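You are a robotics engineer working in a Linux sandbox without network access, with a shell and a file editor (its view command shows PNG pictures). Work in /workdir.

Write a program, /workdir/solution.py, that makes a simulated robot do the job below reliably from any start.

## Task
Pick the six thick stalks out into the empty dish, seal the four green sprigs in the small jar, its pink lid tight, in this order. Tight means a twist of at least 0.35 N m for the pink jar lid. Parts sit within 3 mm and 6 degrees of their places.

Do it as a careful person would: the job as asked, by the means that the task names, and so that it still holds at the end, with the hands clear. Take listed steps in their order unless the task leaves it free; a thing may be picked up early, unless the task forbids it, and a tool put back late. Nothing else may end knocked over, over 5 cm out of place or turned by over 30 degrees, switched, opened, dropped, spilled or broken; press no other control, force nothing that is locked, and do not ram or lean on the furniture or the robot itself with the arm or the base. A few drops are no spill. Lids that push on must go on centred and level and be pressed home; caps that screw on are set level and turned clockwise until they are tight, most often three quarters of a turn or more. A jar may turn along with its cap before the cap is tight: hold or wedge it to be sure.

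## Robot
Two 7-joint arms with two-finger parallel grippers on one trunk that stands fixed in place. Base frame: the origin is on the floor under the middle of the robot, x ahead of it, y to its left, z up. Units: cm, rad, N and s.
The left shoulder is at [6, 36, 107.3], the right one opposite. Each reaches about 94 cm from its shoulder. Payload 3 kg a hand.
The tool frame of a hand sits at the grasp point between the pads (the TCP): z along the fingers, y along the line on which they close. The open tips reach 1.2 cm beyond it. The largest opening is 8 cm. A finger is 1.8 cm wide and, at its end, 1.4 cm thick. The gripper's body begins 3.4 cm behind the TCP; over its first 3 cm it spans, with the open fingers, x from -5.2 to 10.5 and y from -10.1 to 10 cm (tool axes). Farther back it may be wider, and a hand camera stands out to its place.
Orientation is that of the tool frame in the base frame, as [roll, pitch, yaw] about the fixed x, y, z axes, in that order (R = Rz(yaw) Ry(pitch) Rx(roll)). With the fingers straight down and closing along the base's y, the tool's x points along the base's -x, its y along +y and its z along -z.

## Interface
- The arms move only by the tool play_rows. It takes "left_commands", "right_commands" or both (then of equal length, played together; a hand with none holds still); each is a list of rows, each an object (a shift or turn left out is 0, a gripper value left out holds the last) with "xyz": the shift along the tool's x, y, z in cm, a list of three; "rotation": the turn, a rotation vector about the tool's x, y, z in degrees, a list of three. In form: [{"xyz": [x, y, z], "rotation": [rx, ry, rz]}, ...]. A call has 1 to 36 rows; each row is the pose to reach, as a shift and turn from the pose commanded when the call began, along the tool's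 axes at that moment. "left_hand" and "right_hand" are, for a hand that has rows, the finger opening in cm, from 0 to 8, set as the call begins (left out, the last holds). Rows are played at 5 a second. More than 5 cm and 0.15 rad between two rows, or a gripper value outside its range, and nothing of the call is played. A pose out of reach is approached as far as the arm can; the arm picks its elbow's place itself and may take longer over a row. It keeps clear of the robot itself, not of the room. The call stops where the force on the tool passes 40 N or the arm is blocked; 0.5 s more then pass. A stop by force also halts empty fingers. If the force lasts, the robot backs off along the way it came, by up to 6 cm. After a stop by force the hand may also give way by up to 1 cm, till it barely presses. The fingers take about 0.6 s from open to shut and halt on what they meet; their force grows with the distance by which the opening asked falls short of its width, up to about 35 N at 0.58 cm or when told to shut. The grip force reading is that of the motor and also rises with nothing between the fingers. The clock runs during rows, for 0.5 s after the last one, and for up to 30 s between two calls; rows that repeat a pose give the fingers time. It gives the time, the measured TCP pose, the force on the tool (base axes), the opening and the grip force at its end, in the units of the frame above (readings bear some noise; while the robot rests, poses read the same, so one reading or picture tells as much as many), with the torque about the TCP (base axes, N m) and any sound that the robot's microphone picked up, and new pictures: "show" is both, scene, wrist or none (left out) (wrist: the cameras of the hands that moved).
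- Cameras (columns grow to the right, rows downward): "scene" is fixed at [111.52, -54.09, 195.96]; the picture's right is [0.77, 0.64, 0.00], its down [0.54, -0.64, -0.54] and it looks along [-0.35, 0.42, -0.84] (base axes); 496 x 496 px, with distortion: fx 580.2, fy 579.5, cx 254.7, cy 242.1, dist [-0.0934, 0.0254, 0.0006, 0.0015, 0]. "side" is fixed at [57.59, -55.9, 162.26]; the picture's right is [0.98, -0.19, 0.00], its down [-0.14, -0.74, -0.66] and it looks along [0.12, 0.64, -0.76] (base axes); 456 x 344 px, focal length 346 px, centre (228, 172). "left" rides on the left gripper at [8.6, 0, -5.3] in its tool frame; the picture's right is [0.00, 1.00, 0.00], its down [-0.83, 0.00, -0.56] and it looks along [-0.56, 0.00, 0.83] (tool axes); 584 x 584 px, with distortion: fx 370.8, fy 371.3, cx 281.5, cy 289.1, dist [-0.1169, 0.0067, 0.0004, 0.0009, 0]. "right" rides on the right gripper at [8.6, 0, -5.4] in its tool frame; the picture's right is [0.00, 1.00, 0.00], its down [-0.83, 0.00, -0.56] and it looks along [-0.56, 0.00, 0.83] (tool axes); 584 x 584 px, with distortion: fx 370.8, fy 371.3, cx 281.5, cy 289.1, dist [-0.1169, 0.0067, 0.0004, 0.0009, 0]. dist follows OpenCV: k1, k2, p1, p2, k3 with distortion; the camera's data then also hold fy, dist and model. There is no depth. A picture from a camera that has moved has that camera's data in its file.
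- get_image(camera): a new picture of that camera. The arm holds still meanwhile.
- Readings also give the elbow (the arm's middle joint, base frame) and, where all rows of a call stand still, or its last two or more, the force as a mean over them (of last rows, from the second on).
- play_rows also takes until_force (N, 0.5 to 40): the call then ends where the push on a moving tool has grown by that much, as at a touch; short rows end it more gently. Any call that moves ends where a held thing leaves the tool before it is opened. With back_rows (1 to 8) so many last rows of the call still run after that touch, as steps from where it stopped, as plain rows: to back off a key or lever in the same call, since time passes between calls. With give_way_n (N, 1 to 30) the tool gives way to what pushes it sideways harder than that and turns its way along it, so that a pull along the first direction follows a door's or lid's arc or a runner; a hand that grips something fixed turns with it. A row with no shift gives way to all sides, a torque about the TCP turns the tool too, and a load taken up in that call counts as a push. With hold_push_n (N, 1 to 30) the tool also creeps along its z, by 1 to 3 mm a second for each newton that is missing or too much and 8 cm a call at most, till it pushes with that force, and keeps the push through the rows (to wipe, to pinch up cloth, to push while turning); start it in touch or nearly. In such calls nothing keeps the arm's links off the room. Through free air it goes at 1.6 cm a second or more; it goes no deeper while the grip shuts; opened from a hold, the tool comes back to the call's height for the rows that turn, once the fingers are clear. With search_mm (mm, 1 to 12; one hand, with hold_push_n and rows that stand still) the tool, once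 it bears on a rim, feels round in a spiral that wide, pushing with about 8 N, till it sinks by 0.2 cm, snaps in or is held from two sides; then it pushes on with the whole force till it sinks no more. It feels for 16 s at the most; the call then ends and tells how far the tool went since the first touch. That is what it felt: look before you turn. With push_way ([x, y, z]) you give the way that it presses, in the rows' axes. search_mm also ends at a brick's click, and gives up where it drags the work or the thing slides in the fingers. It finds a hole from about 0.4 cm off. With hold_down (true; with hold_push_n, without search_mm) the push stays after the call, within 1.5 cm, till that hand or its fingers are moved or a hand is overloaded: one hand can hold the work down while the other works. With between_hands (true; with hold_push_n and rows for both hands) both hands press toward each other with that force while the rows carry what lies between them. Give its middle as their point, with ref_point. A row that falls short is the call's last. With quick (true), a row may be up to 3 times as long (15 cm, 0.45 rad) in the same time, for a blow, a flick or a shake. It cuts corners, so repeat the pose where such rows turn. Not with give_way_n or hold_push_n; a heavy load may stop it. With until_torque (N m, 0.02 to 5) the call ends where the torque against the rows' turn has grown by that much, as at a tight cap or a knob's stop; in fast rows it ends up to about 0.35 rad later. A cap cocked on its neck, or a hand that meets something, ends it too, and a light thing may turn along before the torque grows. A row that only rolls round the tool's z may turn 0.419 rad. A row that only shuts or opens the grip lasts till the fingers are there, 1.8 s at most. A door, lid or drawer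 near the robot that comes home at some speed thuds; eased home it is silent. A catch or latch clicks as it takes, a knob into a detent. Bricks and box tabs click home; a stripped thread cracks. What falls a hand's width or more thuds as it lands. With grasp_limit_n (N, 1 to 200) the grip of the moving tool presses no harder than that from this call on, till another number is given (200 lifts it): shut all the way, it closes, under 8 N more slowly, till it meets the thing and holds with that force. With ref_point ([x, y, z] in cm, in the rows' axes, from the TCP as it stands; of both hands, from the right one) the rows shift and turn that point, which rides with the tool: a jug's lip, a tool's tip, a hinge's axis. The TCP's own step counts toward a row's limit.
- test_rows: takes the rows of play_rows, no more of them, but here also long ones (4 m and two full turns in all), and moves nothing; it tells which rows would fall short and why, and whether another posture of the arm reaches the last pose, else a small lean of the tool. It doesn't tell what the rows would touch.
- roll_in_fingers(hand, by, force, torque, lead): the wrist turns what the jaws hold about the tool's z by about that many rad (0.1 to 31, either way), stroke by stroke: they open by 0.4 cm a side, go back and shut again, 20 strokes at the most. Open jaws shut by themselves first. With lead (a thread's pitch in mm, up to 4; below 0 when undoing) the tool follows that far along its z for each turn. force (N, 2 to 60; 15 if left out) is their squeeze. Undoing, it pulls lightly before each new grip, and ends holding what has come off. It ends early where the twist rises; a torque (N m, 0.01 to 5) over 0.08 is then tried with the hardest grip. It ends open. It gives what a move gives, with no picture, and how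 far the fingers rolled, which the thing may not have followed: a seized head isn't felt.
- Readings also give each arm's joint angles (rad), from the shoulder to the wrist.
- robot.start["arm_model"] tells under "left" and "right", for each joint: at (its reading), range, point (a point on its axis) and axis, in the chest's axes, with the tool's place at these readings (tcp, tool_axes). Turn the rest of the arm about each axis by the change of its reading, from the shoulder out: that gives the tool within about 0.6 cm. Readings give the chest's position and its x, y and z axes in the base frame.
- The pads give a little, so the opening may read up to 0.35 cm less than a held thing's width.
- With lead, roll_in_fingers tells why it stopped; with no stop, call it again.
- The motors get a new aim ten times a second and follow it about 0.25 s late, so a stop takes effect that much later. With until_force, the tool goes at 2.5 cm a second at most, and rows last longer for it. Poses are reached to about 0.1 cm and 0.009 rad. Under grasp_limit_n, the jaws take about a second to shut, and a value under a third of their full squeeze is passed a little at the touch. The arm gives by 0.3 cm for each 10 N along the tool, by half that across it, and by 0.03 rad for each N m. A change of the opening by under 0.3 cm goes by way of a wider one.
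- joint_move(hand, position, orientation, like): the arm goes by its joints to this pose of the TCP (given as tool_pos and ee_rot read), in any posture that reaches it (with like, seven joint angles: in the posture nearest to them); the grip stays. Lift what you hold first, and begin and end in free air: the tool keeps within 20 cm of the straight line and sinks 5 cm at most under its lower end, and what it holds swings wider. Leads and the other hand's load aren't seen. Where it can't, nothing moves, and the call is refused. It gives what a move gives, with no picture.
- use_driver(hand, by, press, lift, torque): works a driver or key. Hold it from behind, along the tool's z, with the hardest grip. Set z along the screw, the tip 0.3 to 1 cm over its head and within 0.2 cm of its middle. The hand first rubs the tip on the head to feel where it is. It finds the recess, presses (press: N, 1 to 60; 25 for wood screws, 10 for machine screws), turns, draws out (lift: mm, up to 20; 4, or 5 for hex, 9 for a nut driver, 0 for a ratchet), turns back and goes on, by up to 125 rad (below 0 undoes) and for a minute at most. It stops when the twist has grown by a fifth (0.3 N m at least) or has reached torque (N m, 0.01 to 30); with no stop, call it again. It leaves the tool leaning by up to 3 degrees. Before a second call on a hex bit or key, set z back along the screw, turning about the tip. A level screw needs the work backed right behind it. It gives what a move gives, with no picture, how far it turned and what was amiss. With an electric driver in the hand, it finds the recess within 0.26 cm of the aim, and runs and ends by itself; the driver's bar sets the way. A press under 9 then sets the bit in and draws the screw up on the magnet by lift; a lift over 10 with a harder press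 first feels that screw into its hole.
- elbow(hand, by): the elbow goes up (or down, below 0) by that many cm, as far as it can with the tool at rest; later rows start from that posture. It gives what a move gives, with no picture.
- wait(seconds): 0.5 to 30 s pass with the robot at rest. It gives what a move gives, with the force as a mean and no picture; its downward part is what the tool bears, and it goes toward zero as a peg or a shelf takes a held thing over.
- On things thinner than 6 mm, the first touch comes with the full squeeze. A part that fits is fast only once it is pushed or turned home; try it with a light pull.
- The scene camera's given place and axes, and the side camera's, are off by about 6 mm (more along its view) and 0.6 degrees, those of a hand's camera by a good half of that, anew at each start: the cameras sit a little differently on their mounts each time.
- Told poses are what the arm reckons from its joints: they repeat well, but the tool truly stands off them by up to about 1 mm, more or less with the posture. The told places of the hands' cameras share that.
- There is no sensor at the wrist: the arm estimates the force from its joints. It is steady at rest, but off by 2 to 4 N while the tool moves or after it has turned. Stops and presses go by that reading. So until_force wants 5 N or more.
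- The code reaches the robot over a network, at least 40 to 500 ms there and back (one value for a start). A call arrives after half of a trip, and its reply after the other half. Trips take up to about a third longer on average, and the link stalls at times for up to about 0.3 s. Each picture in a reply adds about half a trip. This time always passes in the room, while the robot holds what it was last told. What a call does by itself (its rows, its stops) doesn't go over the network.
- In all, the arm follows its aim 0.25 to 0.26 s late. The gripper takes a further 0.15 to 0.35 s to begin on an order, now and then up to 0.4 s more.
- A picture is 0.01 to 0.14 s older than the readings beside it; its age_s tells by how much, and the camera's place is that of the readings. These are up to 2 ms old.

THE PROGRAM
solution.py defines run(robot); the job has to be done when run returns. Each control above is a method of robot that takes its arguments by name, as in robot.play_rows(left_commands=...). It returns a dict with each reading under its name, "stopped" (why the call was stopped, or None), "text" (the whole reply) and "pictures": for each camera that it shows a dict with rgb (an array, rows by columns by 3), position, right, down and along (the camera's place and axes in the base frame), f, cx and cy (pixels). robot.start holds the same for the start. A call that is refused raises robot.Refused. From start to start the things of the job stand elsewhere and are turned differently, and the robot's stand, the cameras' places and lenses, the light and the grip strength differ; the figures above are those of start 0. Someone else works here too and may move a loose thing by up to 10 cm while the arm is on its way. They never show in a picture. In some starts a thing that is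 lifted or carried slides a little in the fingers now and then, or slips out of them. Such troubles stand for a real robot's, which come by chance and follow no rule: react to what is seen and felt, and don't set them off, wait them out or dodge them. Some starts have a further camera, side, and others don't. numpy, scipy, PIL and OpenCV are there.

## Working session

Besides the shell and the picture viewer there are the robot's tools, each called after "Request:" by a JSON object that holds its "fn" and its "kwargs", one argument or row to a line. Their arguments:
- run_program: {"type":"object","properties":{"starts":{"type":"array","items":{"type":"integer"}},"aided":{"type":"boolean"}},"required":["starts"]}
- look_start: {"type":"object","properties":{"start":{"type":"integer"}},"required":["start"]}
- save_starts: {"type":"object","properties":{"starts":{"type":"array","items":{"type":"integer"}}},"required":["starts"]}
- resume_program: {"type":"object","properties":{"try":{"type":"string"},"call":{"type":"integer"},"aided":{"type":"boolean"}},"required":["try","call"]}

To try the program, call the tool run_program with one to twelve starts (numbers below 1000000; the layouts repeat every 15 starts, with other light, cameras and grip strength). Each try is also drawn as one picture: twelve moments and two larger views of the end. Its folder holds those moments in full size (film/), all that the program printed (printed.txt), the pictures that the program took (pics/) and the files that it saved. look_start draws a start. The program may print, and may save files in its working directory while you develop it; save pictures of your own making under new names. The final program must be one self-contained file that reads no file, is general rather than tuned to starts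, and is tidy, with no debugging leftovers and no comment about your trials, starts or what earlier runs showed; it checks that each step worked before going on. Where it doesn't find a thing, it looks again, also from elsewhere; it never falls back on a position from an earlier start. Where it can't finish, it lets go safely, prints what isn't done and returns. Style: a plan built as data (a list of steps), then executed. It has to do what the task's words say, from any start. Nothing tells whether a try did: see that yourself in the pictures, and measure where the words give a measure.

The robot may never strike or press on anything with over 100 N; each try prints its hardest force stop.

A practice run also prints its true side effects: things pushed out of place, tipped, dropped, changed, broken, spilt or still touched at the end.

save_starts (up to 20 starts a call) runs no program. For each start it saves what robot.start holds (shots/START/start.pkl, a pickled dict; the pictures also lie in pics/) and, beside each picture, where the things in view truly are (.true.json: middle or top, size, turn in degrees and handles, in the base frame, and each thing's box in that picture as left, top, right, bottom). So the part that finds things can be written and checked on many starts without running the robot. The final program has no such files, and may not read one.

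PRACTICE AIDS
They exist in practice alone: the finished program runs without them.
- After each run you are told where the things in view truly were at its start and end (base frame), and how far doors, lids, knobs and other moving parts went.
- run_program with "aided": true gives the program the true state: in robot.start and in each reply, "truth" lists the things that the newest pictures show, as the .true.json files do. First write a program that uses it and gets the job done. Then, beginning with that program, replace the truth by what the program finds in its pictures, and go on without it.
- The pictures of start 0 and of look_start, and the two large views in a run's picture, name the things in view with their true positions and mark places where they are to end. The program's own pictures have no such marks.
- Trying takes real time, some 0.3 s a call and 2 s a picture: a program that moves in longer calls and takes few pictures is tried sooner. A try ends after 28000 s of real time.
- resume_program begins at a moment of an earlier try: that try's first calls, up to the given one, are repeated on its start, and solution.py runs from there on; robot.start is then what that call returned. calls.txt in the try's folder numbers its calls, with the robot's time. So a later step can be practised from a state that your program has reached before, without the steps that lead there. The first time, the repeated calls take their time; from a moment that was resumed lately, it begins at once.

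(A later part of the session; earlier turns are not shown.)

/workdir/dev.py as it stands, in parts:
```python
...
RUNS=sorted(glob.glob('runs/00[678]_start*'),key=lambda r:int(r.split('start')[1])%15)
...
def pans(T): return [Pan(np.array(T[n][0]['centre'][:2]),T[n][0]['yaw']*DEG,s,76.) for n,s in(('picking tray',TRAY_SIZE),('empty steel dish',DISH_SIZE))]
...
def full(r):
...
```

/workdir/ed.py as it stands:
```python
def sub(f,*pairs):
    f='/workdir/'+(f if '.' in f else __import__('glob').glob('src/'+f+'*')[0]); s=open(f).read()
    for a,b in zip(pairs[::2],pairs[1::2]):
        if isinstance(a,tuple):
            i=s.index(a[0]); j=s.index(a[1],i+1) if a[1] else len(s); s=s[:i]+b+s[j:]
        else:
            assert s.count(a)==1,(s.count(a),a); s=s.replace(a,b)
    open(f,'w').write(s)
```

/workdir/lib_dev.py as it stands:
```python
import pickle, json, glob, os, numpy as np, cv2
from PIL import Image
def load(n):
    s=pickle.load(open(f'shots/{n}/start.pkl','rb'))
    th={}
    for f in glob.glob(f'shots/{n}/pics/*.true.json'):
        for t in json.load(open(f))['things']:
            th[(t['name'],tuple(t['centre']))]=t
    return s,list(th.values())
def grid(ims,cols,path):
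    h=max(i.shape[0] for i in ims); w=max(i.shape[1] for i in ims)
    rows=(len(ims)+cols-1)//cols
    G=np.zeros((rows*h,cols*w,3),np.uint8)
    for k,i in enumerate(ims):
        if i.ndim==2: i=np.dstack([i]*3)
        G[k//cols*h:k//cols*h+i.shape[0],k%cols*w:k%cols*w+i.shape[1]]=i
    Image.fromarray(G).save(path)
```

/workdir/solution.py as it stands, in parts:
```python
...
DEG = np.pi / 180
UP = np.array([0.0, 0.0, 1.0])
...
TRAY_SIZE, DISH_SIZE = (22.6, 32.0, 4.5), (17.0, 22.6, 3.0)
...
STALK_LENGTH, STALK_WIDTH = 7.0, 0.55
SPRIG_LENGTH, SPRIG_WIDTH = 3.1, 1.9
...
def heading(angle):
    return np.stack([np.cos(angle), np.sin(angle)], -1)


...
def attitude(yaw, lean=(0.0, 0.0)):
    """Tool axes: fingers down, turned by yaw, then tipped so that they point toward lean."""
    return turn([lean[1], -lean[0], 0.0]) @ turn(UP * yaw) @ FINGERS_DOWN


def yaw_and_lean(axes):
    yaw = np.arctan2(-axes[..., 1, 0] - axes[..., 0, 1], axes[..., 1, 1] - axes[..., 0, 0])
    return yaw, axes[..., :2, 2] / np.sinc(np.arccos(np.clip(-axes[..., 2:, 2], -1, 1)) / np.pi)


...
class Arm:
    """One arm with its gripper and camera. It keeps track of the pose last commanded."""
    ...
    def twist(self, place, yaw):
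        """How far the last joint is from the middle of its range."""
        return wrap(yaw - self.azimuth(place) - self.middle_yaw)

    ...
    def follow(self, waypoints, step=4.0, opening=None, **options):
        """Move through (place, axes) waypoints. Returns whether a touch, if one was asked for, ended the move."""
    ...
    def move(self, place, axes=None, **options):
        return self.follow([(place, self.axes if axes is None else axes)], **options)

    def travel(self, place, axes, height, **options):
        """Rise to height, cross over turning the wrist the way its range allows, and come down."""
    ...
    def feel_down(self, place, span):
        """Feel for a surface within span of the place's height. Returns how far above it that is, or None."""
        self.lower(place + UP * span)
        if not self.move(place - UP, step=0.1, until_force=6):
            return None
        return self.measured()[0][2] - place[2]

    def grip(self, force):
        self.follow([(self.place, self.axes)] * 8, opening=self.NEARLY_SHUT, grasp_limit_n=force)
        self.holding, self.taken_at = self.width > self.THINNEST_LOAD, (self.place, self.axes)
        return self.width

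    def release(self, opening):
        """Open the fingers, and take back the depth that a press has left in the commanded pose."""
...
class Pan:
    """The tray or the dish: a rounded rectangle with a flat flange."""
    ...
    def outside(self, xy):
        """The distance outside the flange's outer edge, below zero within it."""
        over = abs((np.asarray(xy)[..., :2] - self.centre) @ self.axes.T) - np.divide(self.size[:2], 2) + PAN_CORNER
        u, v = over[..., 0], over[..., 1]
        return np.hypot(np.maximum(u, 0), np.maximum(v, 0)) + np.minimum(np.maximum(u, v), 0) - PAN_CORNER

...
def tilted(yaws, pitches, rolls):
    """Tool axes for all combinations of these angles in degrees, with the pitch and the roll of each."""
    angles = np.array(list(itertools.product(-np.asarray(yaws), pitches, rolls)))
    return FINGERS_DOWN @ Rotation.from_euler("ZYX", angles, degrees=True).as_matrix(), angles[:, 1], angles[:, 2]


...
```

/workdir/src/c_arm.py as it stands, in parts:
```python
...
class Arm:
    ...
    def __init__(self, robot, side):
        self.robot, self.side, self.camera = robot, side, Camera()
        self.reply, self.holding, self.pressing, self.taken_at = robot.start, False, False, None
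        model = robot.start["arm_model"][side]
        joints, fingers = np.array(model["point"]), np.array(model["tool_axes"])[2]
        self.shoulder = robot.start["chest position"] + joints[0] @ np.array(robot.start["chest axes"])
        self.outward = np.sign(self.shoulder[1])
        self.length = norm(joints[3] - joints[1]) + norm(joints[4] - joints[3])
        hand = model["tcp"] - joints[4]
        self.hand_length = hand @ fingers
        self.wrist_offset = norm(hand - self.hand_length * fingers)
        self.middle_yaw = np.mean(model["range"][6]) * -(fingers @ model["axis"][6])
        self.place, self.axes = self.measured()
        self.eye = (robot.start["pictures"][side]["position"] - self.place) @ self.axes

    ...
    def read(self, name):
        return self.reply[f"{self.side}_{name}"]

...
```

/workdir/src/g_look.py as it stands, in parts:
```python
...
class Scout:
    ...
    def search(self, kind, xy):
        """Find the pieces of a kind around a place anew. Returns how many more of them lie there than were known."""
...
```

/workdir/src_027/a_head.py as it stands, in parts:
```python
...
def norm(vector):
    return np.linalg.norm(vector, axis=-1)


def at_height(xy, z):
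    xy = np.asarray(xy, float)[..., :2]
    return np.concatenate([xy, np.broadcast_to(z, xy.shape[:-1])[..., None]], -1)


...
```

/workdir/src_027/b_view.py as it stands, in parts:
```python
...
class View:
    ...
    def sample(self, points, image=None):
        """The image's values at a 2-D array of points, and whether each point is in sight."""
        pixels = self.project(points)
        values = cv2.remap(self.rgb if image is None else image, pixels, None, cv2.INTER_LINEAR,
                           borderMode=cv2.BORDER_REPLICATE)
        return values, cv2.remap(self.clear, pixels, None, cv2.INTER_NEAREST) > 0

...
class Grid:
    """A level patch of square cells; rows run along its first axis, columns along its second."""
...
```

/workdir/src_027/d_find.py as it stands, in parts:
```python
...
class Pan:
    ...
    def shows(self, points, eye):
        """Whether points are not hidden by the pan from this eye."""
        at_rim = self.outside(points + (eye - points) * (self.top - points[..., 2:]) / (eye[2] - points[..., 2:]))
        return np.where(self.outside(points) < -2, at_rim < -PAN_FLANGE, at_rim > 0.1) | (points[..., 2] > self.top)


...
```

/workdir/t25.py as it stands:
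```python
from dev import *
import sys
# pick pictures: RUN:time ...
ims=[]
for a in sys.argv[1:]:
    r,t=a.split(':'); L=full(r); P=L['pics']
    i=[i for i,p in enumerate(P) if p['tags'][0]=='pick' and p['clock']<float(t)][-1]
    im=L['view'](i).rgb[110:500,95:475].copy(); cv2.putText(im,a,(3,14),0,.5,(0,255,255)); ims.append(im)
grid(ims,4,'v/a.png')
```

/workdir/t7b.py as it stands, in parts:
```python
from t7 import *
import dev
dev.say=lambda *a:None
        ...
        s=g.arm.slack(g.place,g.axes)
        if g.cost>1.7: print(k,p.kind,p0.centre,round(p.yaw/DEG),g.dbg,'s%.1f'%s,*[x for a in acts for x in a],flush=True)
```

View /workdir/v/a.png

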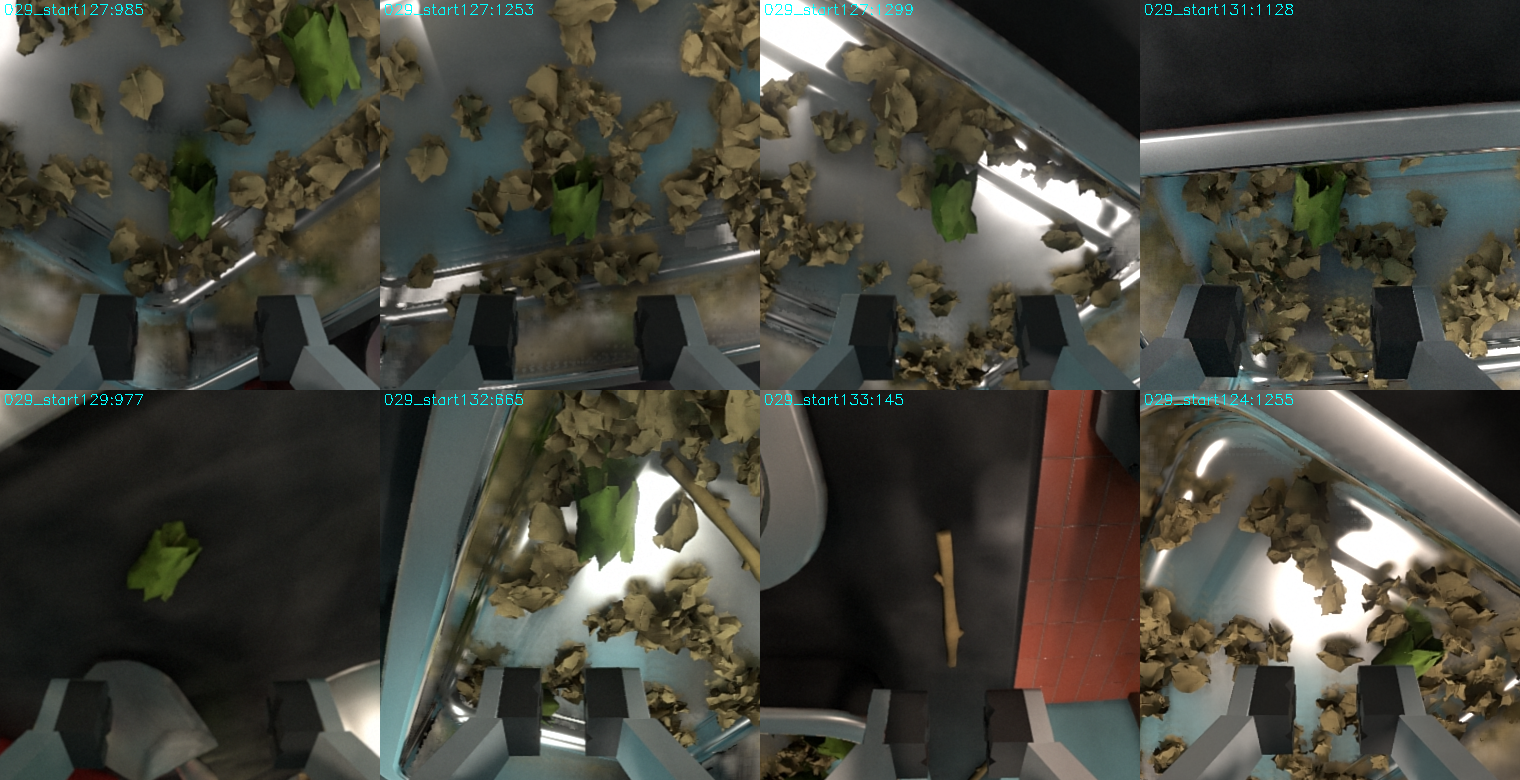

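```bash
cd /workdir && cat > t26.py <<'E'
import glob,re,sys,collections
R=collections.defaultdict(list)
for f in sorted(sum([glob.glob('runs/%s*/log.txt'%p) for p in sys.argv[1:]],[])):
    L=open(f).read().split('\n'); import pickle; Q=pickle.load(open(f[:-7]+'meta.pkl','rb'))['q']
    for i,l in enumerate(L):
        if '  width' in l:
            s=[x for x in L[:i] if 'sight' in x][-1]; p=[x for x in L[:i] if ' plan ' in x][-1]
            if 'sight sp' not in s: continue
            t=int(l[:4]); z=[q for q in Q if q[0]<t+1][-1][2][2]
            nxt=[x for x in L[i:] if 'SETBACK' in x or 'PIECE' in x or ' lid' in x][0]
            sk=re.search(r'sk(-?\d+)',p).group(1); lean=max(map(lambda v:abs(float(v)),re.search(r'lean\[(.*)\]',p).group(1).split()))
            w=float(l.split()[2])
            R[(abs(int(sk)),'lean' if lean>1 else 'tray' if z>77.42 else 'table')].append('%s%s'%('.' if 1.85<w<1.95 else ' %.2f'%w,'!%s '%f[14:-8] if 'SETBACK' in nxt else '' if 1.85<w<1.95 else ' '))
for k in sorted(R): print(k,''.join(R[k]))
E
python t26.py 022 024 027 029
```

```text
(0, 'lean') ........ 1.84 .................
(0, 'table') ...................... 2.00 ......................
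(0, 'tray') . 2.46 ... 2.64  1.96 . 0.00!100  0.00!100  2.46  2.30 ... 0.00!86 . 2.48 .. 0.00!97 .... 0.00!112  1.71  2.24 . 1.85 . 0.00!118 . 0.19!127  0.18!127  2.01!127 .. 0.22!131  2.34 ....
(15, 'lean')  2.29  1.96  2.35  2.21  2.35 ... 2.36 . 2.32  2.20  2.27  0.00!115  2.34  2.18  2.33  2.26 
(15, 'table')  2.28  2.30 . 2.28 . 2.00  2.28  2.18  2.31  2.29  2.27 
(15, 'tray') . 2.25!100 .. 2.33 
(30, 'lean')  2.49  2.46  2.42  2.48  2.47  2.38  2.44  2.41!109  2.45  2.40  2.44!129 
(30, 'table')  2.42  2.42 
(30, 'tray')  3.05 
(45, 'lean')  0.00!78  2.45  1.78  0.07!104 
(45, 'table')  2.86  2.81 
(45, 'tray')  2.55 
(90, 'lean')  3.06  3.03  3.04  3.04  3.07  3.06  3.05  3.06 
(90, 'table')  3.06  3.06  3.04 
(90, 'tray')  2.88 
```

```bash
cd /workdir && for r in 120 124; do grep -n "PIECE\|SETBACK\|width\| lay \|remedy\|leaves" runs/029_start$r/log.txt | cut -d: -f2- | awk '$1>400 && $1<1100' | cut -c1-100; echo; done
```

```text
 446   width 0.55 litter 0.25
 458   lay [68.31  4.81 78.52] [-8.  0.] 0.98
 475 PIECE 2 st1.00@68.9,4.6(2.2,0.70,-9)
 522   width 0.60 litter 0.02
 529 SETBACK the load slipped out of the fingers
 549 PIECE 2 st0.86@73.8,11.7(-0.0,-0.01,0)
 585   width 0.52 litter 0.01
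 592   leaves 0.00
 596   lay [ 75.22 -25.19  78.78] [-8.  0.] 0.48
 611 PIECE 3 st0.79@67.3,-2.2(-0.1,0.12,0)
 640   width 0.52 litter 0.15
 653   lay [70.61  8.43 78.3 ] [0. 0.] 0.79
 666 PIECE 3 st1.00@70.1,7.9(-0.2,2.95,69)
 712   width 0.52 litter 0.00
 718   leaves 0.00
 722   lay [ 77.31 -21.34  78.58] [-8.  0.] 0.36
 737 PIECE 4 st0.45@76.3,1.6(-0.0,0.07,-1)
 787   width 0.60 litter 0.38
 799   lay [67.84 12.58 78.53] [8. 0.] 1.22
 814 PIECE 4 st1.00@69.1,11.4(1.1,-1.37,9)
 848 SETBACK no stalk lies there
 870 PIECE 4 st0.82@74.6,5.2(-0.2,0.04,-1)
 907   width 0.57 litter 0.23
 918   lay [72.62  5.91 78.57] [8. 0.] 1.18
 933 PIECE 4 st1.00@71.4,7.1(-0.1,0.87,-87)
 980   width 0.57 litter 0.02
 990   leaves 0.00
 994   lay [ 79.59 -23.55  78.3 ] [0. 0.] 0.18
1010 PIECE 5 st0.30@80.8,1.6(-0.3,0.32,-1)
1057   width 0.21 litter 0.53
1057 SETBACK the fingers did not close on a stalk alone

 404 PIECE 2 st0.58@71.0,15.5(0.1,-0.05,-3)
 471   width 0.53 litter 0.00
 479   leaves 0.00
 483   lay [ 68.88 -22.13  78.39] [-8.  0.] 0.49
 513 PIECE 3 st0.40@73.3,-2.2(-1.3,0.19,-5)
 544   width 0.61 litter 0.13
 558   lay [66.09 10.45 78.  ] [0. 0.] 0.84
 576 PIECE 3 st1.00@67.7,10.5(none)
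 625   width 0.61 litter 0.01
 631   leaves 0.33
 641   lay [66.71 10.35 78.2 ] [-8. -0.] 0.85
 654 PIECE 3 st1.00@66.6,10.4(-1.3,-0.05,-20)
 701   width 0.61 litter 0.03
 707   lay [ 70.75 -24.07  78.  ] [0. 0.] 0.18
 806 PIECE 5 st0.90@70.6,6.3(-0.0,-0.03,0)
 865   width 0.57 litter 0.04
 874   leaves 0.00
 878   lay [ 73.45 -21.59  78.26] [-8.  0.] 0.36
 908 PIECE 5 st0.08@62.3,9.2(none)
 945 SETBACK no stalk lies there
 967 PIECE 5 st0.12@63.7,13.9(none)
 996 SETBACK no stalk lies there
```

```bash
cd /workdir
cat > t27.py <<'E'
from dev import *
import sys
ims=[]
for a in sys.argv[1:]:
    r,x,y,t0,t1=a.split(':'); L=full(r); p=np.array([float(x),float(y),76.8]); c=[]
    for i,l in enumerate(L['pics']):
        if float(t0)<l['clock']<float(t1) and norm(np.array(l['pic']['position'])-p)<29:
            v=L['view'](i)
            if v.sample(p[None,None])[1].all() and v.pans[0].shows(p[None],v.eye)[0]: c.append(i)
    for i in c[::max(1,len(c)//5)][:5]:
        v=L['view'](i); im=v.sample(at_height(Grid(p,6,.04).xy[::-1,::-1],76.8))[0].copy(); cv2.putText(im,'%s t%d'%(r[9:],v.l['clock']),(3,14),0,.5,(0,255,255)); ims.append(im)
grid(ims,5,'v/a.png')
E
python t27.py 029_start124:62.7:-4:300:1500 029_start120:81.3:-1.5:530:1500; grep -h "search\|^.... st\|^.... survey" runs/029_start124/log.txt | cut -c1-170 | head -8; awk '$1>1009 && $1<1210' runs/029_start120/log.txt | cut -c1-130; awk '$1>280 && $1<310' runs/029_start124/log.txt | cut -c1-150
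```

```text
  92 survey 0 table 75.88 tray (array([67.49,  6.  ]), np.float64(0.8043479957599496)) dish (array([ 68.92, -22.2 ]), np.float64(0.7841872123888617)) jar [73.4  30.47] 0.
  92 st0.97@76.0,37.3(-0.0,0.00,0) st0.95@54.3,5.5(-0.0,-0.01,0) st0.93@56.5,26.1(0.0,0.02,-2) st0.58@68.6,15.6(-0.0,-0.17,-4) st0.40@73.1,-2.2(-1.2,0.03,-5) st0.23@73.7,
 306 search [61.42 -6.66] 0 st0.12@73.7,-5.2(1.9,0.07,39) st0.10@73.6,-5.6(2.2,-0.07,18)
 806 survey 1 table 75.88 tray (array([67.57,  5.97]), np.float64(0.7631507312898549)) dish (array([ 68.86, -22.15]), np.float64(0.7834597989106007)) jar [62.19 39.96] 0.
 806 st0.90@70.6,6.3(-0.0,-0.03,0) st0.08@62.3,9.2(none) st0.07@63.5,14.0(none) st0.07@75.2,5.7(1.5,2.55,-81) st0.07@71.2,-5.3(1.3,-2.36,26) sp0.91@82.6,15.1(-0.0,-0.05,-
 967 search [62.28  9.16] 0 st0.12@63.7,13.9(none) st0.07@62.3,8.8(none) st0.07@64.5,14.1(none) st0.06@74.0,6.5(-0.1,1.99,-18)
1019 search [63.65 13.95] 0 st0.14@63.7,13.9(none) st0.09@63.9,14.8(none) st0.07@62.3,9.0(none)
1147 survey 2 table 75.88 tray (array([64.27,  5.97]), np.float64(0.7746645373575628)) dish (array([ 65.59, -21.48]), np.float64(0.764590250872787)) jar [62.16 40.07] 0.4
1010    dish [ 75.21 -23.72] -88.88 0.76
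1010   in dish [0.99 0.99 0.98 0.94 0.87]
1010 PIECE 5 st0.30@80.8,1.6(-0.3,0.32,-1)
1029    tray [72.54  6.18] 1.49 0.63
1029   sight st0.28@80.8,2.1(0.1,0.32,-1)
1029   plan l sh0.0/0.6 sk90 lean[-6.  1.] w8.0 c8.7
1042   sight st0.23@80.8,2.0(0.0,0.32,-1)
1049   touch -0.20
1057   width 0.21 litter 0.53
1057 SETBACK the fingers did not close on a stalk alone
1070 search [80.78  1.65] 0 st0.15@81.0,-1.3(-0.1,0.18,-1) st0.07@71.3,-3.3(1.7,1.73,-37)
1149 survey 1 table 76.17 tray (array([72.44,  6.6 ]), np.float64(0.6708811594988816)) dish (array([ 75.23, -23.65]), np.float64(0
1149 lid [64.63 29.55] 0.51
1149 st0.33@81.0,-1.0(0.2,0.23,-2) sp0.90@84.6,-9.2(-0.0,0.22,-2) sp0.86@60.5,-12.1(-0.1,-0.09,7) sp0.86@74.5,25.9(-0.1,0.08,-3) s
1149 big jar [97.41 18.49] 0.37
1149 PIECE 5 st0.33@81.0,-1.0(0.2,0.23,-2)
1179    tray [72.34  6.64] 2.37 0.63
1179   sight st0.27@80.9,-1.5(-0.3,0.31,-2)
1179   plan l sh-2.4/0.0 sk-60 lean[-6.  5.] w5.6 cinf
1179 SETBACK there is no room for the hand at a stalk
1193 search [80.97 -1.05] 0 st0.36@80.9,-1.4(-0.2,0.31,-1) st0.07@71.4,-3.1(1.5,1.78,-53)
1193 PIECE 5 st0.36@80.9,-1.4(-0.2,0.31,-1)
1204    tray [72.33  6.66] 2.11 0.64
1204   sight st0.17@81.0,-1.4(-0.2,0.19,-4)
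1204   plan l sh-2.4/0.0 sk-60 lean[-6.  5.] w5.6 cinf
1204 SETBACK there is no room for the hand at a stalk
 283   touch 0.19
 287   width 0.53 litter 0.01
 292 STOP right stopped in row 12 (right hand): the held thing left the tool; the commanded pose is now the measured one [61.42 -6.66 93.22] 0.27
 292 TEXT right heard: thud go look
 292 SETBACK the load slipped out of the fingers
 306 search [61.42 -6.66] 0 st0.12@73.7,-5.2(1.9,0.07,39) st0.10@73.6,-5.6(2.2,-0.07,18)
 309    dish [ 68.82 -22.17] 79.24 0.88
 309   in dish [0.96]
```

View /workdir/v/a.png

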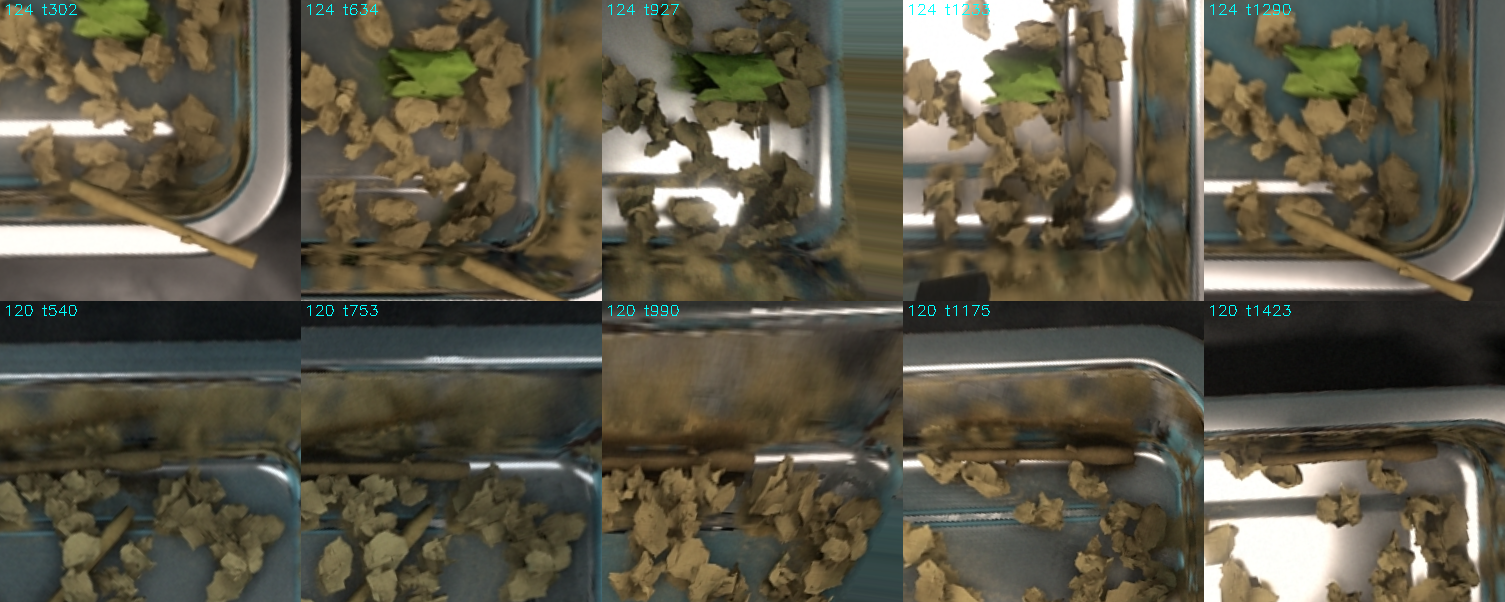

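```bash
cd /workdir
cat > exp2.py <<'E'

np.set_printoptions(precision=2,suppress=True)
def say(*a): pass
def note_reply(a): pass
MODES=[(.1,3.4,.28),(.45,3.4,.28),(.68,3.4,.28),(.1,3.4,1.7),(.6,3.4,1.7),(.3,2.4,1.7)]
def run(robot):
    import pickle
    arm=Arm(robot,"left"); other=Arm(robot,"right"); rng=np.random.default_rng(); res=[]
    other.travel(np.array([45,-60,115.]),attitude(-.5),115)
    tray=Pan(np.array([67.5,6.]),0,TRAY_SIZE,76.)
    def find():
        for k in range(4):
            arm.travel(at_height(arm.place if arm.place[2]<90 and not k else tray.centre+rng.uniform(-4,4,2),91+2*k),attitude(arm.yaw),84,opening=5)
            ts=[t for t in robot.get_image(camera="left")["truth"] if t["name"]=="green sprig"]
            ts=[t for t in ts if max(tray.outside(np.array(t["centre"][:2])+s*3.1*heading(t["yaw"]*DEG+np.pi/2)+u*heading(t["yaw"]*DEG)) for s in(-1,1) for u in(-1,1))<-2.9]
            if ts: return ts[rng.integers(len(ts))]
    def ax(c,yaw): return min(tilted(yaw+np.array([0,180]),[0],[0])[0],key=lambda a:abs(arm.twist(c,yaw_and_lean(a)[0])))
    lv=None
    try:
      for n in range(42):
        h,op,ask=m=MODES[n%len(MODES)]; t=find()
        if not t: break
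        c=np.array(t["centre"][:2])+rng.uniform(-.15,.15,2); axes=ax(c,t["yaw"]+rng.uniform(-4,4)); place=at_height(c,77.5)
        try:
            arm.travel(place+2.4*UP,axes,83,opening=op)
            if lv is None: lv=min(arm.feel_down(place,.8),.15)
            arm.move(place+UP*(lv+h),step=.4,until_force=9)
            with suppress(Failed): arm.follow([(arm.place,axes)]*8,opening=ask,grasp_limit_n=10)
            w=arm.width
            with suppress(Failed): arm.move(arm.place+2*UP,step=1)
            if w<1.76: res.append((m,w,0,t["centre"][2])); continue
            g=at_height(tray.centre+rng.uniform(-1,1,2)*(2,6),77.5+lv+.9); a2=ax(g,rng.uniform(-35,35))
            with suppress(Failed): arm.travel(g,a2,80,step=2.5)
            res.append((m,w,arm.width,t["centre"][2]))
            arm.release(2.6); s=a2[:,1]*-np.sign(a2[1,1]*(g[1]-tray.centre[1]))
            arm.follow([(arm.place+4*s,arm.axes),(arm.place+3.6*s,arm.axes)],step=.5)
        except Failed as e: print(n,str(e)[:60])
    finally: pickle.dump(res,open("res.pkl","wb"))
E
cat src/[a-f]*.py exp2.py > solution.py
python - <<'E'
from ed import sub
sub('f',('    stalk = piece.kind == "stalk"\n    for skew, shift','    for aside in'),'''    stalk = piece.kind == "stalk"
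    skews, shifts = (range(-60, 61, 15), np.arange(-3, 4) * 0.8) if stalk else (range(-40, 41, 8), (-0.5, 0, 0.5))
    for skew, shift, play in itertools.product(skews, shifts, (0.3, 0.5)):
        angle = abs(skew) * DEG
        if stalk:
            opening = (STALK_WIDTH + 2 * play) / np.cos(angle) + 1.9 * np.tan(angle)
            cost = 2.5 * angle ** 2 + 0.1 * abs(shift)
        else:
            opening = SPRIG_WIDTH + 3 * play + (SPRIG_LENGTH - SPRIG_WIDTH) * np.sin(angle)
            cost = 20 * angle ** 2 + abs(shift) * (1 + 10 * angle)
        yield shift, 0.0, skew, opening, cost + 0.25 * (play < 0.5)
''')
E
sed -i 's/if g.cost>1.7: print/if g.cost>1.7 or p.kind=="sprig" and not re.search("sk(0|90) ",g.dbg): print/; s/^import dev/import dev,re/' t7b.py
(python t7b.py 0 1 2 3 4 5 6 7 > v/p1.txt 2>&1 & python t7b.py 8 9 10 11 12 13 14 > v/p2.txt 2>&1; wait); cat v/p1.txt v/p2.txt | grep -v " stalk \["
```

```text
0 sprig [84.8 -9.1] 97 r sh0.0/0.0 sk90 lean[12. -0.] w4.2 c2.5 s0.7 tray [-4.4 -0. ]
1 sprig [82.3 16.5] -46 l sh0.0/0.0 sk8 lean[-12.  -8.] w3.6 c1.6 s3.8 tray [-1.2 -0. ]
1 sprig [56.8 24. ] -26 l sh0.0/0.0 sk-8 lean[0. 0.] w3.6 c0.6 s27.5
4 sprig [82.7 15.2] -53 l sh0.0/0.0 sk90 lean[-6.  0.] w4.2 c1.8 s1.9 tray [-4.4 -0. ]
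5 sprig [83.9 13.1] 171 l sh0.0/0.0 sk8 lean[-12.   0.] w3.6 c0.8 s2.7
5 sprig [82.8  1.7] 94 l sh0.0/0.0 sk90 lean[18.  0.] w4.2 c2.3 s1.0 tray [-4.4 -0. ]
6 sprig [81.4  2.6] 96 l sh0.0/0.0 sk90 lean[-12.   0.] w4.2 c2.2 s1.1 tray [-2.2 -0. ]
9 sprig [82.1  6.9] -55 l sh0.0/0.0 sk-8 lean[-23.  -7.] w3.6 c1.7 s2.1 tray [-4.4 -0. ]
10 sprig [86.8 28. ] 57 l sh0.0/0.0 sk-8 lean[6. 8.] w3.6 c1.1 s2.3 tray [-4.4 -0. ]
11 sprig [61.2 -0.5] 159 l sh0.0/0.0 sk8 lean[0. 0.] w3.6 c0.6 s13.8
12 sprig [82.2 16.4] -108 l sh0.0/0.0 sk90 lean[0. 0.] w4.2 c2.3 s1.4
13 sprig [82.2  6.3] -73 l sh0.0/0.0 sk0 lean[-23.  -7.] w3.4 c1.8 s0.5 tray [-2.2 -0. ]
```

Request:
{"fn": "run_program", "kwargs": {
  "starts": [13,28,43,58,73,88],
  "aided": true
}}

```text
start 13: the program ran to its end; ended at 762 s after 381 calls; force stops 1, the hardest at 40 N; side effects: none; picture: runs/030_start13/film.png
truly, at the start (base frame, cm): empty steel dish middle [69.0, -22.2, 77.5], turned -88.0 degrees; thick stalk middle [82.6, 14.8, 76.3], turned -114.0 degrees; thick stalk middle [58.1, 27.2, 76.3], turned 124.0 degrees; thick stalk middle [71.2, -5.6, 76.6], turned 161.0 degrees; thick stalk middle [55.1, -10.3, 76.3], turned -90.0 degrees; thick stalk middle [54.1, 7.1, 76.3], turned 72.0 degrees; thick stalk middle [73.3, 8.0, 76.6], turned -123.0 degrees; sample jar middle [76.1, 43.3, 80.4], turned -87.0 degrees; green sprig middle [70.9, 14.9, 77.2], turned -19.0 degrees; green sprig middle [61.8, -1.0, 77.2], turned -61.0 degrees; green sprig middle [82.2, 6.3, 76.9], turned -73.0 degrees; green sprig middle [65.7, 5.9, 77.2], turned 5.0 degrees; pink jar lid middle [67.8, 31.1, 76.8], turned -63.0 degrees; picking tray middle [67.5, 6.0, 78.2], turned 0.0 degrees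; batch card middle [88.5, -25.0, 76.1], turned -87.0 degrees
truly, at the end (base frame, cm): empty steel dish middle [69.0, -22.2, 77.5], turned -88.0 degrees; thick stalk middle [82.6, 14.8, 76.3], turned -114.0 degrees; thick stalk middle [58.1, 27.2, 76.3], turned 124.0 degrees; thick stalk middle [71.0, -5.7, 76.6], turned 159.0 degrees; thick stalk middle [55.1, -10.3, 76.3], turned -90.0 degrees; thick stalk middle [54.1, 7.1, 76.3], turned 72.0 degrees; thick stalk middle [73.3, 8.0, 76.6], turned -123.0 degrees; sample jar middle [76.1, 43.3, 80.4], turned -87.0 degrees; green sprig middle [70.1, 6.9, 77.3], turned -147.0 degrees; green sprig middle [61.5, -1.2, 77.2], turned -57.0 degrees; green sprig middle [82.2, 6.3, 76.9], turned -73.0 degrees; green sprig middle [61.2, 4.0, 77.2], turned 90.0 degrees; pink jar lid middle [67.8, 31.1, 76.8], turned -63.0 degrees; picking tray middle [67.4, 6.0, 78.2], turned 0.0 degrees; small screw lid middle [86.0, 26.0, 76.7], turned -90.0 degrees; tea scoop middle [94.5, 0.0, 77.7], turned -8.0 degrees

start 28: the program ran to its end; ended at 522 s after 294 calls; force stops 4, the hardest at 40 N; side effects: none; picture: runs/030_start28/film.png
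truly, at the start (base frame, cm): empty steel dish middle [69.0, -22.2, 77.5], turned -88.0 degrees; thick stalk middle [82.6, 14.8, 76.3], turned -114.0 degrees; thick stalk middle [58.1, 27.2, 76.3], turned 124.0 degrees; thick stalk middle [71.2, -5.6, 76.6], turned 161.0 degrees; thick stalk middle [55.1, -10.3, 76.3], turned -90.0 degrees; thick stalk middle [54.1, 7.1, 76.3], turned 72.0 degrees; thick stalk middle [73.3, 8.0, 76.6], turned -123.0 degrees; sample jar middle [76.1, 43.3, 80.4], turned -87.0 degrees; green sprig middle [70.9, 14.9, 77.2], turned -19.0 degrees; green sprig middle [61.8, -1.0, 77.2], turned -61.0 degrees; green sprig middle [82.2, 6.3, 76.9], turned -73.0 degrees; green sprig middle [65.7, 5.9, 77.2], turned 5.0 degrees; pink jar lid middle [67.8, 31.1, 76.8], turned -63.0 degrees; picking tray middle [67.5, 6.0, 78.2], turned 0.0 degrees; small screw lid middle [86.0, 26.0, 76.7], turned -90.0 degrees
truly, at the end (base frame, cm): empty steel dish middle [69.0, -22.2, 77.5], turned -88.0 degrees; thick stalk middle [82.6, 14.8, 76.3], turned -114.0 degrees; thick stalk middle [58.1, 27.2, 76.3], turned 124.0 degrees; thick stalk middle [71.3, -5.8, 76.6], turned 160.0 degrees; thick stalk middle [55.1, -10.3, 76.3], turned -90.0 degrees; thick stalk middle [54.1, 7.1, 76.3], turned 72.0 degrees; thick stalk middle [73.9, 7.5, 76.6], turned -117.0 degrees; sample jar middle [76.1, 43.3, 80.4], turned -87.0 degrees; green sprig middle [69.9, 11.0, 77.3], turned 118.0 degrees; green sprig middle [62.0, -1.1, 77.2], turned -62.0 degrees; green sprig middle [82.2, 6.3, 76.9], turned -73.0 degrees; green sprig middle [67.2, 10.7, 77.3], turned -15.0 degrees; pink jar lid middle [67.8, 31.1, 76.8], turned -63.0 degrees; picking tray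 middle [67.7, 5.9, 78.2], turned 0.0 degrees; small screw lid middle [86.0, 26.0, 76.7], turned -90.0 degrees; open packing jar middle [92.5, 18.5, 81.2], turned -75.0 degrees

start 43: the program crashed; ended at 67 s after 31 calls; force stops 0; side effects: none; picture: runs/030_start43/film.png
truly, at the start (base frame, cm): empty steel dish middle [69.0, -22.2, 77.5], turned -88.0 degrees; thick stalk middle [82.6, 14.8, 76.3], turned -114.0 degrees; thick stalk middle [58.1, 27.2, 76.3], turned 124.0 degrees; thick stalk middle [71.2, -5.6, 76.6], turned 161.0 degrees; thick stalk middle [55.1, -10.3, 76.3], turned -90.0 degrees; thick stalk middle [54.1, 7.1, 76.3], turned 72.0 degrees; thick stalk middle [73.3, 8.0, 76.6], turned -123.0 degrees; sample jar middle [76.1, 43.3, 80.4], turned -87.0 degrees; green sprig middle [70.9, 14.9, 77.2], turned -19.0 degrees; green sprig middle [61.8, -1.0, 77.2], turned -61.0 degrees; green sprig middle [82.2, 6.3, 76.9], turned -73.0 degrees; green sprig middle [65.7, 5.9, 77.2], turned 5.0 degrees; pink jar lid middle [67.8, 31.1, 76.8], turned -63.0 degrees; picking tray middle [67.5, 6.0, 78.2], turned 0.0 degrees; small screw lid middle [86.0, 26.0, 76.7], turned -90.0 degrees; open packing jar middle [92.5, 18.5, 81.2], turned -75.0 degrees
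truly, at the end (base frame, cm): empty steel dish middle [69.0, -22.2, 77.5], turned -88.0 degrees; thick stalk middle [82.6, 14.8, 76.3], turned -114.0 degrees; thick stalk middle [58.1, 27.2, 76.3], turned 124.0 degrees; thick stalk middle [71.2, -5.7, 76.6], turned 160.0 degrees; thick stalk middle [55.1, -10.3, 76.3], turned -90.0 degrees; thick stalk middle [54.1, 7.1, 76.3], turned 72.0 degrees; thick stalk middle [73.4, 7.9, 76.6], turned -123.0 degrees; sample jar middle [76.1, 43.3, 80.4], turned -87.0 degrees; green sprig middle [69.7, 8.1, 77.2], turned -14.0 degrees; green sprig middle [61.9, -1.0, 77.2], turned -63.0 degrees; green sprig middle [82.2, 6.3, 76.9], turned -73.0 degrees; green sprig middle [68.6, 6.4, 77.3], turned -15.0 degrees; pink jar lid middle [67.8, 31.1, 76.8], turned -63.0 degrees; picking tray middle [67.6, 5.9, 78.2], turned 0.0 degrees; open packing jar middle [92.5, 18.5, 81.2], turned -75.0 degrees; small screw lid middle [86.0, 26.0, 76.7], turned -90.0 degrees
Traceback (most recent call last):
  File "solution.py", line 1057, in run
    h,op,ask=m=MODES[n%len(MODES)]; t=find()
                                      ~~~~^^
  File "solution.py", line 1049, in find
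    arm.travel(at_height(arm.place if arm.place[2]<90 and not k else tray.centre+rng.uniform(-4,4,2),91+2*k),attitude(arm.yaw),84,opening=5)
    ~~~~~~~~~~^^^^^^^^^^^^^^^^^^^^^^^^^^^^^^^^^^^^^^^^^^^^^^^^^^^^^^^^^^^^^^^^^^^^^^^^^^^^^^^^^^^^^^^^^^^^^^^^^^^^^^^^^^^^^^^^^^^^^^^^^^^^^^
  File "solution.py", line 430, in travel
    self.follow([self.within_reach(*pose, 0.3) for pose in route] + [(place, axes)], **options)
    ~~~~~~~~~~~^^^^^^^^^^^^^^^^^^^^^^^^^^^^^^^^^^^^^^^^^^^^^^^^^^^^^^^^^^^^^^^^^^^^^^^^^^^^^^^^
  File "solution.py", line 403, in follow
    raise Failed("the arm fell short")
<run_path>.Failed: the arm fell short

start 58: the program crashed; ended at 616 s after 256 calls; force stops 2, the hardest at 40 N; side effects: none; picture: runs/030_start58/film.png
truly, at the start (base frame, cm): empty steel dish middle [69.0, -22.2, 77.5], turned -88.0 degrees; thick stalk middle [82.6, 14.8, 76.3], turned -114.0 degrees; thick stalk middle [58.1, 27.2, 76.3], turned 124.0 degrees; thick stalk middle [71.2, -5.6, 76.6], turned 161.0 degrees; thick stalk middle [55.1, -10.3, 76.3], turned -90.0 degrees; thick stalk middle [54.1, 7.1, 76.3], turned 72.0 degrees; thick stalk middle [73.3, 8.0, 76.6], turned -123.0 degrees; sample jar middle [76.1, 43.3, 80.4], turned -87.0 degrees; green sprig middle [70.9, 14.9, 77.2], turned -19.0 degrees; green sprig middle [61.8, -1.0, 77.2], turned -61.0 degrees; green sprig middle [82.2, 6.3, 76.9], turned -73.0 degrees; green sprig middle [65.7, 5.9, 77.2], turned 5.0 degrees; pink jar lid middle [67.8, 31.1, 76.8], turned -63.0 degrees; picking tray middle [67.5, 6.0, 78.2], turned 0.0 degrees; small screw lid middle [86.0, 26.0, 76.7], turned -90.0 degrees
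truly, at the end (base frame, cm): empty steel dish middle [69.0, -22.2, 77.5], turned -88.0 degrees; thick stalk middle [82.6, 14.8, 76.3], turned -114.0 degrees; thick stalk middle [58.1, 27.2, 76.3], turned 124.0 degrees; thick stalk middle [70.7, -6.0, 76.6], turned 160.0 degrees; thick stalk middle [55.1, -10.3, 76.3], turned -90.0 degrees; thick stalk middle [54.1, 7.1, 76.3], turned 72.0 degrees; thick stalk middle [73.6, 7.3, 76.6], turned -120.0 degrees; sample jar middle [76.1, 43.3, 80.4], turned -87.0 degrees; green sprig middle [66.6, 3.4, 77.3], turned 167.0 degrees; green sprig middle [61.4, -1.4, 77.2], turned -62.0 degrees; green sprig middle [82.2, 6.3, 76.9], turned -73.0 degrees; green sprig middle [67.7, 5.9, 77.2], turned 173.0 degrees; pink jar lid middle [67.8, 31.1, 76.8], turned -63.0 degrees; picking tray middle [67.1, 5.6, 78.2], turned 0.0 degrees; tea scoop middle [94.5, 0.0, 77.7], turned -8.0 degrees; open packing jar middle [92.5, 18.5, 81.2], turned -75.0 degrees
9 the arm fell short
17 the arm fell short
Traceback (most recent call last):
  File "solution.py", line 1057, in run
    h,op,ask=m=MODES[n%len(MODES)]; t=find()
                                      ~~~~^^
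  File "solution.py", line 1049, in find
    arm.travel(at_height(arm.place if arm.place[2]<90 and not k else tray.centre+rng.uniform(-4,4,2),91+2*k),attitude(arm.yaw),84,opening=5)
    ~~~~~~~~~~^^^^^^^^^^^^^^^^^^^^^^^^^^^^^^^^^^^^^^^^^^^^^^^^^^^^^^^^^^^^^^^^^^^^^^^^^^^^^^^^^^^^^^^^^^^^^^^^^^^^^^^^^^^^^^^^^^^^^^^^^^^^^^
  File "solution.py", line 430, in travel
    self.follow([self.within_reach(*pose, 0.3) for pose in route] + [(place, axes)], **options)
    ~~~~~~~~~~~^^^^^^^^^^^^^^^^^^^^^^^^^^^^^^^^^^^^^^^^^^^^^^^^^^^^^^^^^^^^^^^^^^^^^^^^^^^^^^^^
  File "solution.py", line 403, in follow
    raise Failed("the arm fell short")
<run_path>.Failed: the arm fell short

start 73: the program crashed; ended at 397 s after 154 calls; force stops 1, the hardest at 40 N; side effects: none; picture: runs/030_start73/film.png
truly, at the start (base frame, cm): empty steel dish middle [69.0, -22.2, 77.5], turned -88.0 degrees; thick stalk middle [82.6, 14.8, 76.3], turned -114.0 degrees; thick stalk middle [58.1, 27.2, 76.3], turned 124.0 degrees; thick stalk middle [71.2, -5.6, 76.6], turned 161.0 degrees; thick stalk middle [55.1, -10.3, 76.3], turned -90.0 degrees; thick stalk middle [54.1, 7.1, 76.3], turned 72.0 degrees; thick stalk middle [73.3, 8.0, 76.6], turned -123.0 degrees; sample jar middle [76.1, 43.3, 80.4], turned -87.0 degrees; green sprig middle [70.9, 14.9, 77.2], turned -19.0 degrees; green sprig middle [61.8, -1.0, 77.2], turned -61.0 degrees; green sprig middle [82.2, 6.3, 76.9], turned -73.0 degrees; green sprig middle [65.7, 5.9, 77.2], turned 5.0 degrees; pink jar lid middle [67.8, 31.1, 76.8], turned -63.0 degrees; picking tray middle [67.5, 6.0, 78.2], turned 0.0 degrees; batch card middle [88.5, -25.0, 76.1], turned -87.0 degrees; small screw lid middle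 [86.0, 26.0, 76.7], turned -90.0 degrees
truly, at the end (base frame, cm): empty steel dish middle [69.0, -22.2, 77.5], turned -88.0 degrees; thick stalk middle [82.6, 14.8, 76.3], turned -114.0 degrees; thick stalk middle [58.1, 27.2, 76.3], turned 124.0 degrees; thick stalk middle [71.2, -5.7, 76.6], turned 160.0 degrees; thick stalk middle [55.1, -10.3, 76.3], turned -90.0 degrees; thick stalk middle [54.1, 7.1, 76.3], turned 72.0 degrees; thick stalk middle [74.2, 8.3, 76.6], turned -117.0 degrees; sample jar middle [76.1, 43.3, 80.4], turned -87.0 degrees; green sprig middle [65.6, 6.6, 77.3], turned -163.0 degrees; green sprig middle [61.9, -1.0, 77.2], turned -62.0 degrees; green sprig middle [82.2, 6.3, 76.9], turned -73.0 degrees; green sprig middle [63.1, 9.5, 77.6], turned 20.0 degrees; pink jar lid middle [67.8, 31.1, 76.8], turned -63.0 degrees; picking tray middle [67.5, 6.0, 78.2], turned 0.0 degrees; small screw lid middle [86.0, 26.0, 76.7], turned -90.0 degrees; open packing jar middle [92.5, 18.5, 81.2], turned -75.0 degrees
11 the arm fell short
Traceback (most recent call last):
  File "solution.py", line 1057, in run
    h,op,ask=m=MODES[n%len(MODES)]; t=find()
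                                      ~~~~^^
  File "solution.py", line 1049, in find
    arm.travel(at_height(arm.place if arm.place[2]<90 and not k else tray.centre+rng.uniform(-4,4,2),91+2*k),attitude(arm.yaw),84,opening=5)
    ~~~~~~~~~~^^^^^^^^^^^^^^^^^^^^^^^^^^^^^^^^^^^^^^^^^^^^^^^^^^^^^^^^^^^^^^^^^^^^^^^^^^^^^^^^^^^^^^^^^^^^^^^^^^^^^^^^^^^^^^^^^^^^^^^^^^^^^^
  File "solution.py", line 430, in travel
    self.follow([self.within_reach(*pose, 0.3) for pose in route] + [(place, axes)], **options)
    ~~~~~~~~~~~^^^^^^^^^^^^^^^^^^^^^^^^^^^^^^^^^^^^^^^^^^^^^^^^^^^^^^^^^^^^^^^^^^^^^^^^^^^^^^^^
  File "solution.py", line 403, in follow
    raise Failed("the arm fell short")
<run_path>.Failed: the arm fell short

start 88: the program ran to its end; ended at 779 s after 378 calls; force stops 0; side effects: none; picture: runs/030_start88/film.png
truly, at the start (base frame, cm): empty steel dish middle [69.0, -22.2, 77.5], turned -88.0 degrees; thick stalk middle [82.6, 14.8, 76.3], turned -114.0 degrees; thick stalk middle [58.1, 27.2, 76.3], turned 124.0 degrees; thick stalk middle [71.2, -5.6, 76.6], turned 161.0 degrees; thick stalk middle [55.1, -10.3, 76.3], turned -90.0 degrees; thick stalk middle [54.1, 7.1, 76.3], turned 72.0 degrees; thick stalk middle [73.3, 8.0, 76.6], turned -123.0 degrees; sample jar middle [76.1, 43.3, 80.4], turned -87.0 degrees; green sprig middle [70.9, 14.9, 77.2], turned -19.0 degrees; green sprig middle [61.8, -1.0, 77.2], turned -61.0 degrees; green sprig middle [82.2, 6.3, 76.9], turned -73.0 degrees; green sprig middle [65.7, 5.9, 77.2], turned 5.0 degrees; pink jar lid middle [67.8, 31.1, 76.8], turned -63.0 degrees; picking tray middle [67.5, 6.0, 78.2], turned 0.0 degrees
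truly, at the end (base frame, cm): empty steel dish middle [69.0, -22.2, 77.5], turned -88.0 degrees; thick stalk middle [82.6, 14.8, 76.3], turned -114.0 degrees; thick stalk middle [58.1, 27.2, 76.3], turned 124.0 degrees; thick stalk middle [71.1, -5.7, 76.6], turned 160.0 degrees; thick stalk middle [55.1, -10.3, 76.3], turned -90.0 degrees; thick stalk middle [54.1, 7.1, 76.3], turned 72.0 degrees; thick stalk middle [74.3, 7.1, 76.6], turned -118.0 degrees; sample jar middle [76.1, 43.3, 80.4], turned -87.0 degrees; green sprig middle [67.3, 17.5, 77.2], turned 66.0 degrees; green sprig middle [61.6, -1.2, 77.2], turned -63.0 degrees; green sprig middle [82.2, 6.3, 76.9], turned -73.0 degrees; green sprig middle [69.7, 5.2, 77.3], turned 4.0 degrees; pink jar lid middle [67.8, 31.1, 76.8], turned -63.0 degrees; picking tray middle [67.5, 6.0, 78.2], turned 0.0 degrees; tea scoop middle [94.5, 0.0, 77.7], turned -8.0 degrees; small screw lid middle [86.0, 26.0, 76.7], turned -90.0 degrees
```

```bash
cd /workdir; python - <<'E'
import pickle,glob,collections
R=collections.defaultdict(str)
for f in sorted(glob.glob('runs/030*/res.pkl')):
    for m,w,w2,z in pickle.load(open(f,'rb')):
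        R[m]+=('^' if z>77.35 else '')+('.' if 1.8<w<1.97 and w2>1.8 else ' %.2f%s '%(w,'!' if w2<1.76 else ''))
for m,s in R.items(): print(m,s)
E
```

```text
(0.1, 3.4, 0.28)  2.01 ... 2.33 ... 0.24!  0.51!  0.46! ^ 2.46  0.84!  0.43! . 2.11 . 0.00! . 0.82! .. 2.45  1.20! ......
(0.45, 3.4, 0.28) .^....... 0.35!  0.43!  0.49! . 0.32!  0.46! .. 0.00!  0.31! ...^. 0.00! ...^....
(0.68, 3.4, 0.28) ... 2.12 ...^. 0.62!  0.46!  0.43!  0.46!  0.35!  0.51! .. 0.55! .. 0.55! ..........
(0.1, 3.4, 1.7) .....^ 1.97 .. 1.70!  1.76  1.73!  1.84  1.73!  1.73! . 1.79 ^...^..........
(0.6, 3.4, 1.7) ....... 1.76  1.78  1.67!  1.76!  1.73!  1.65!  1.78 ...............
(0.3, 2.4, 1.7) ....... 1.65!  1.73!  1.70! . 1.67!  1.65!  1.67! ...... 2.23! .......
```

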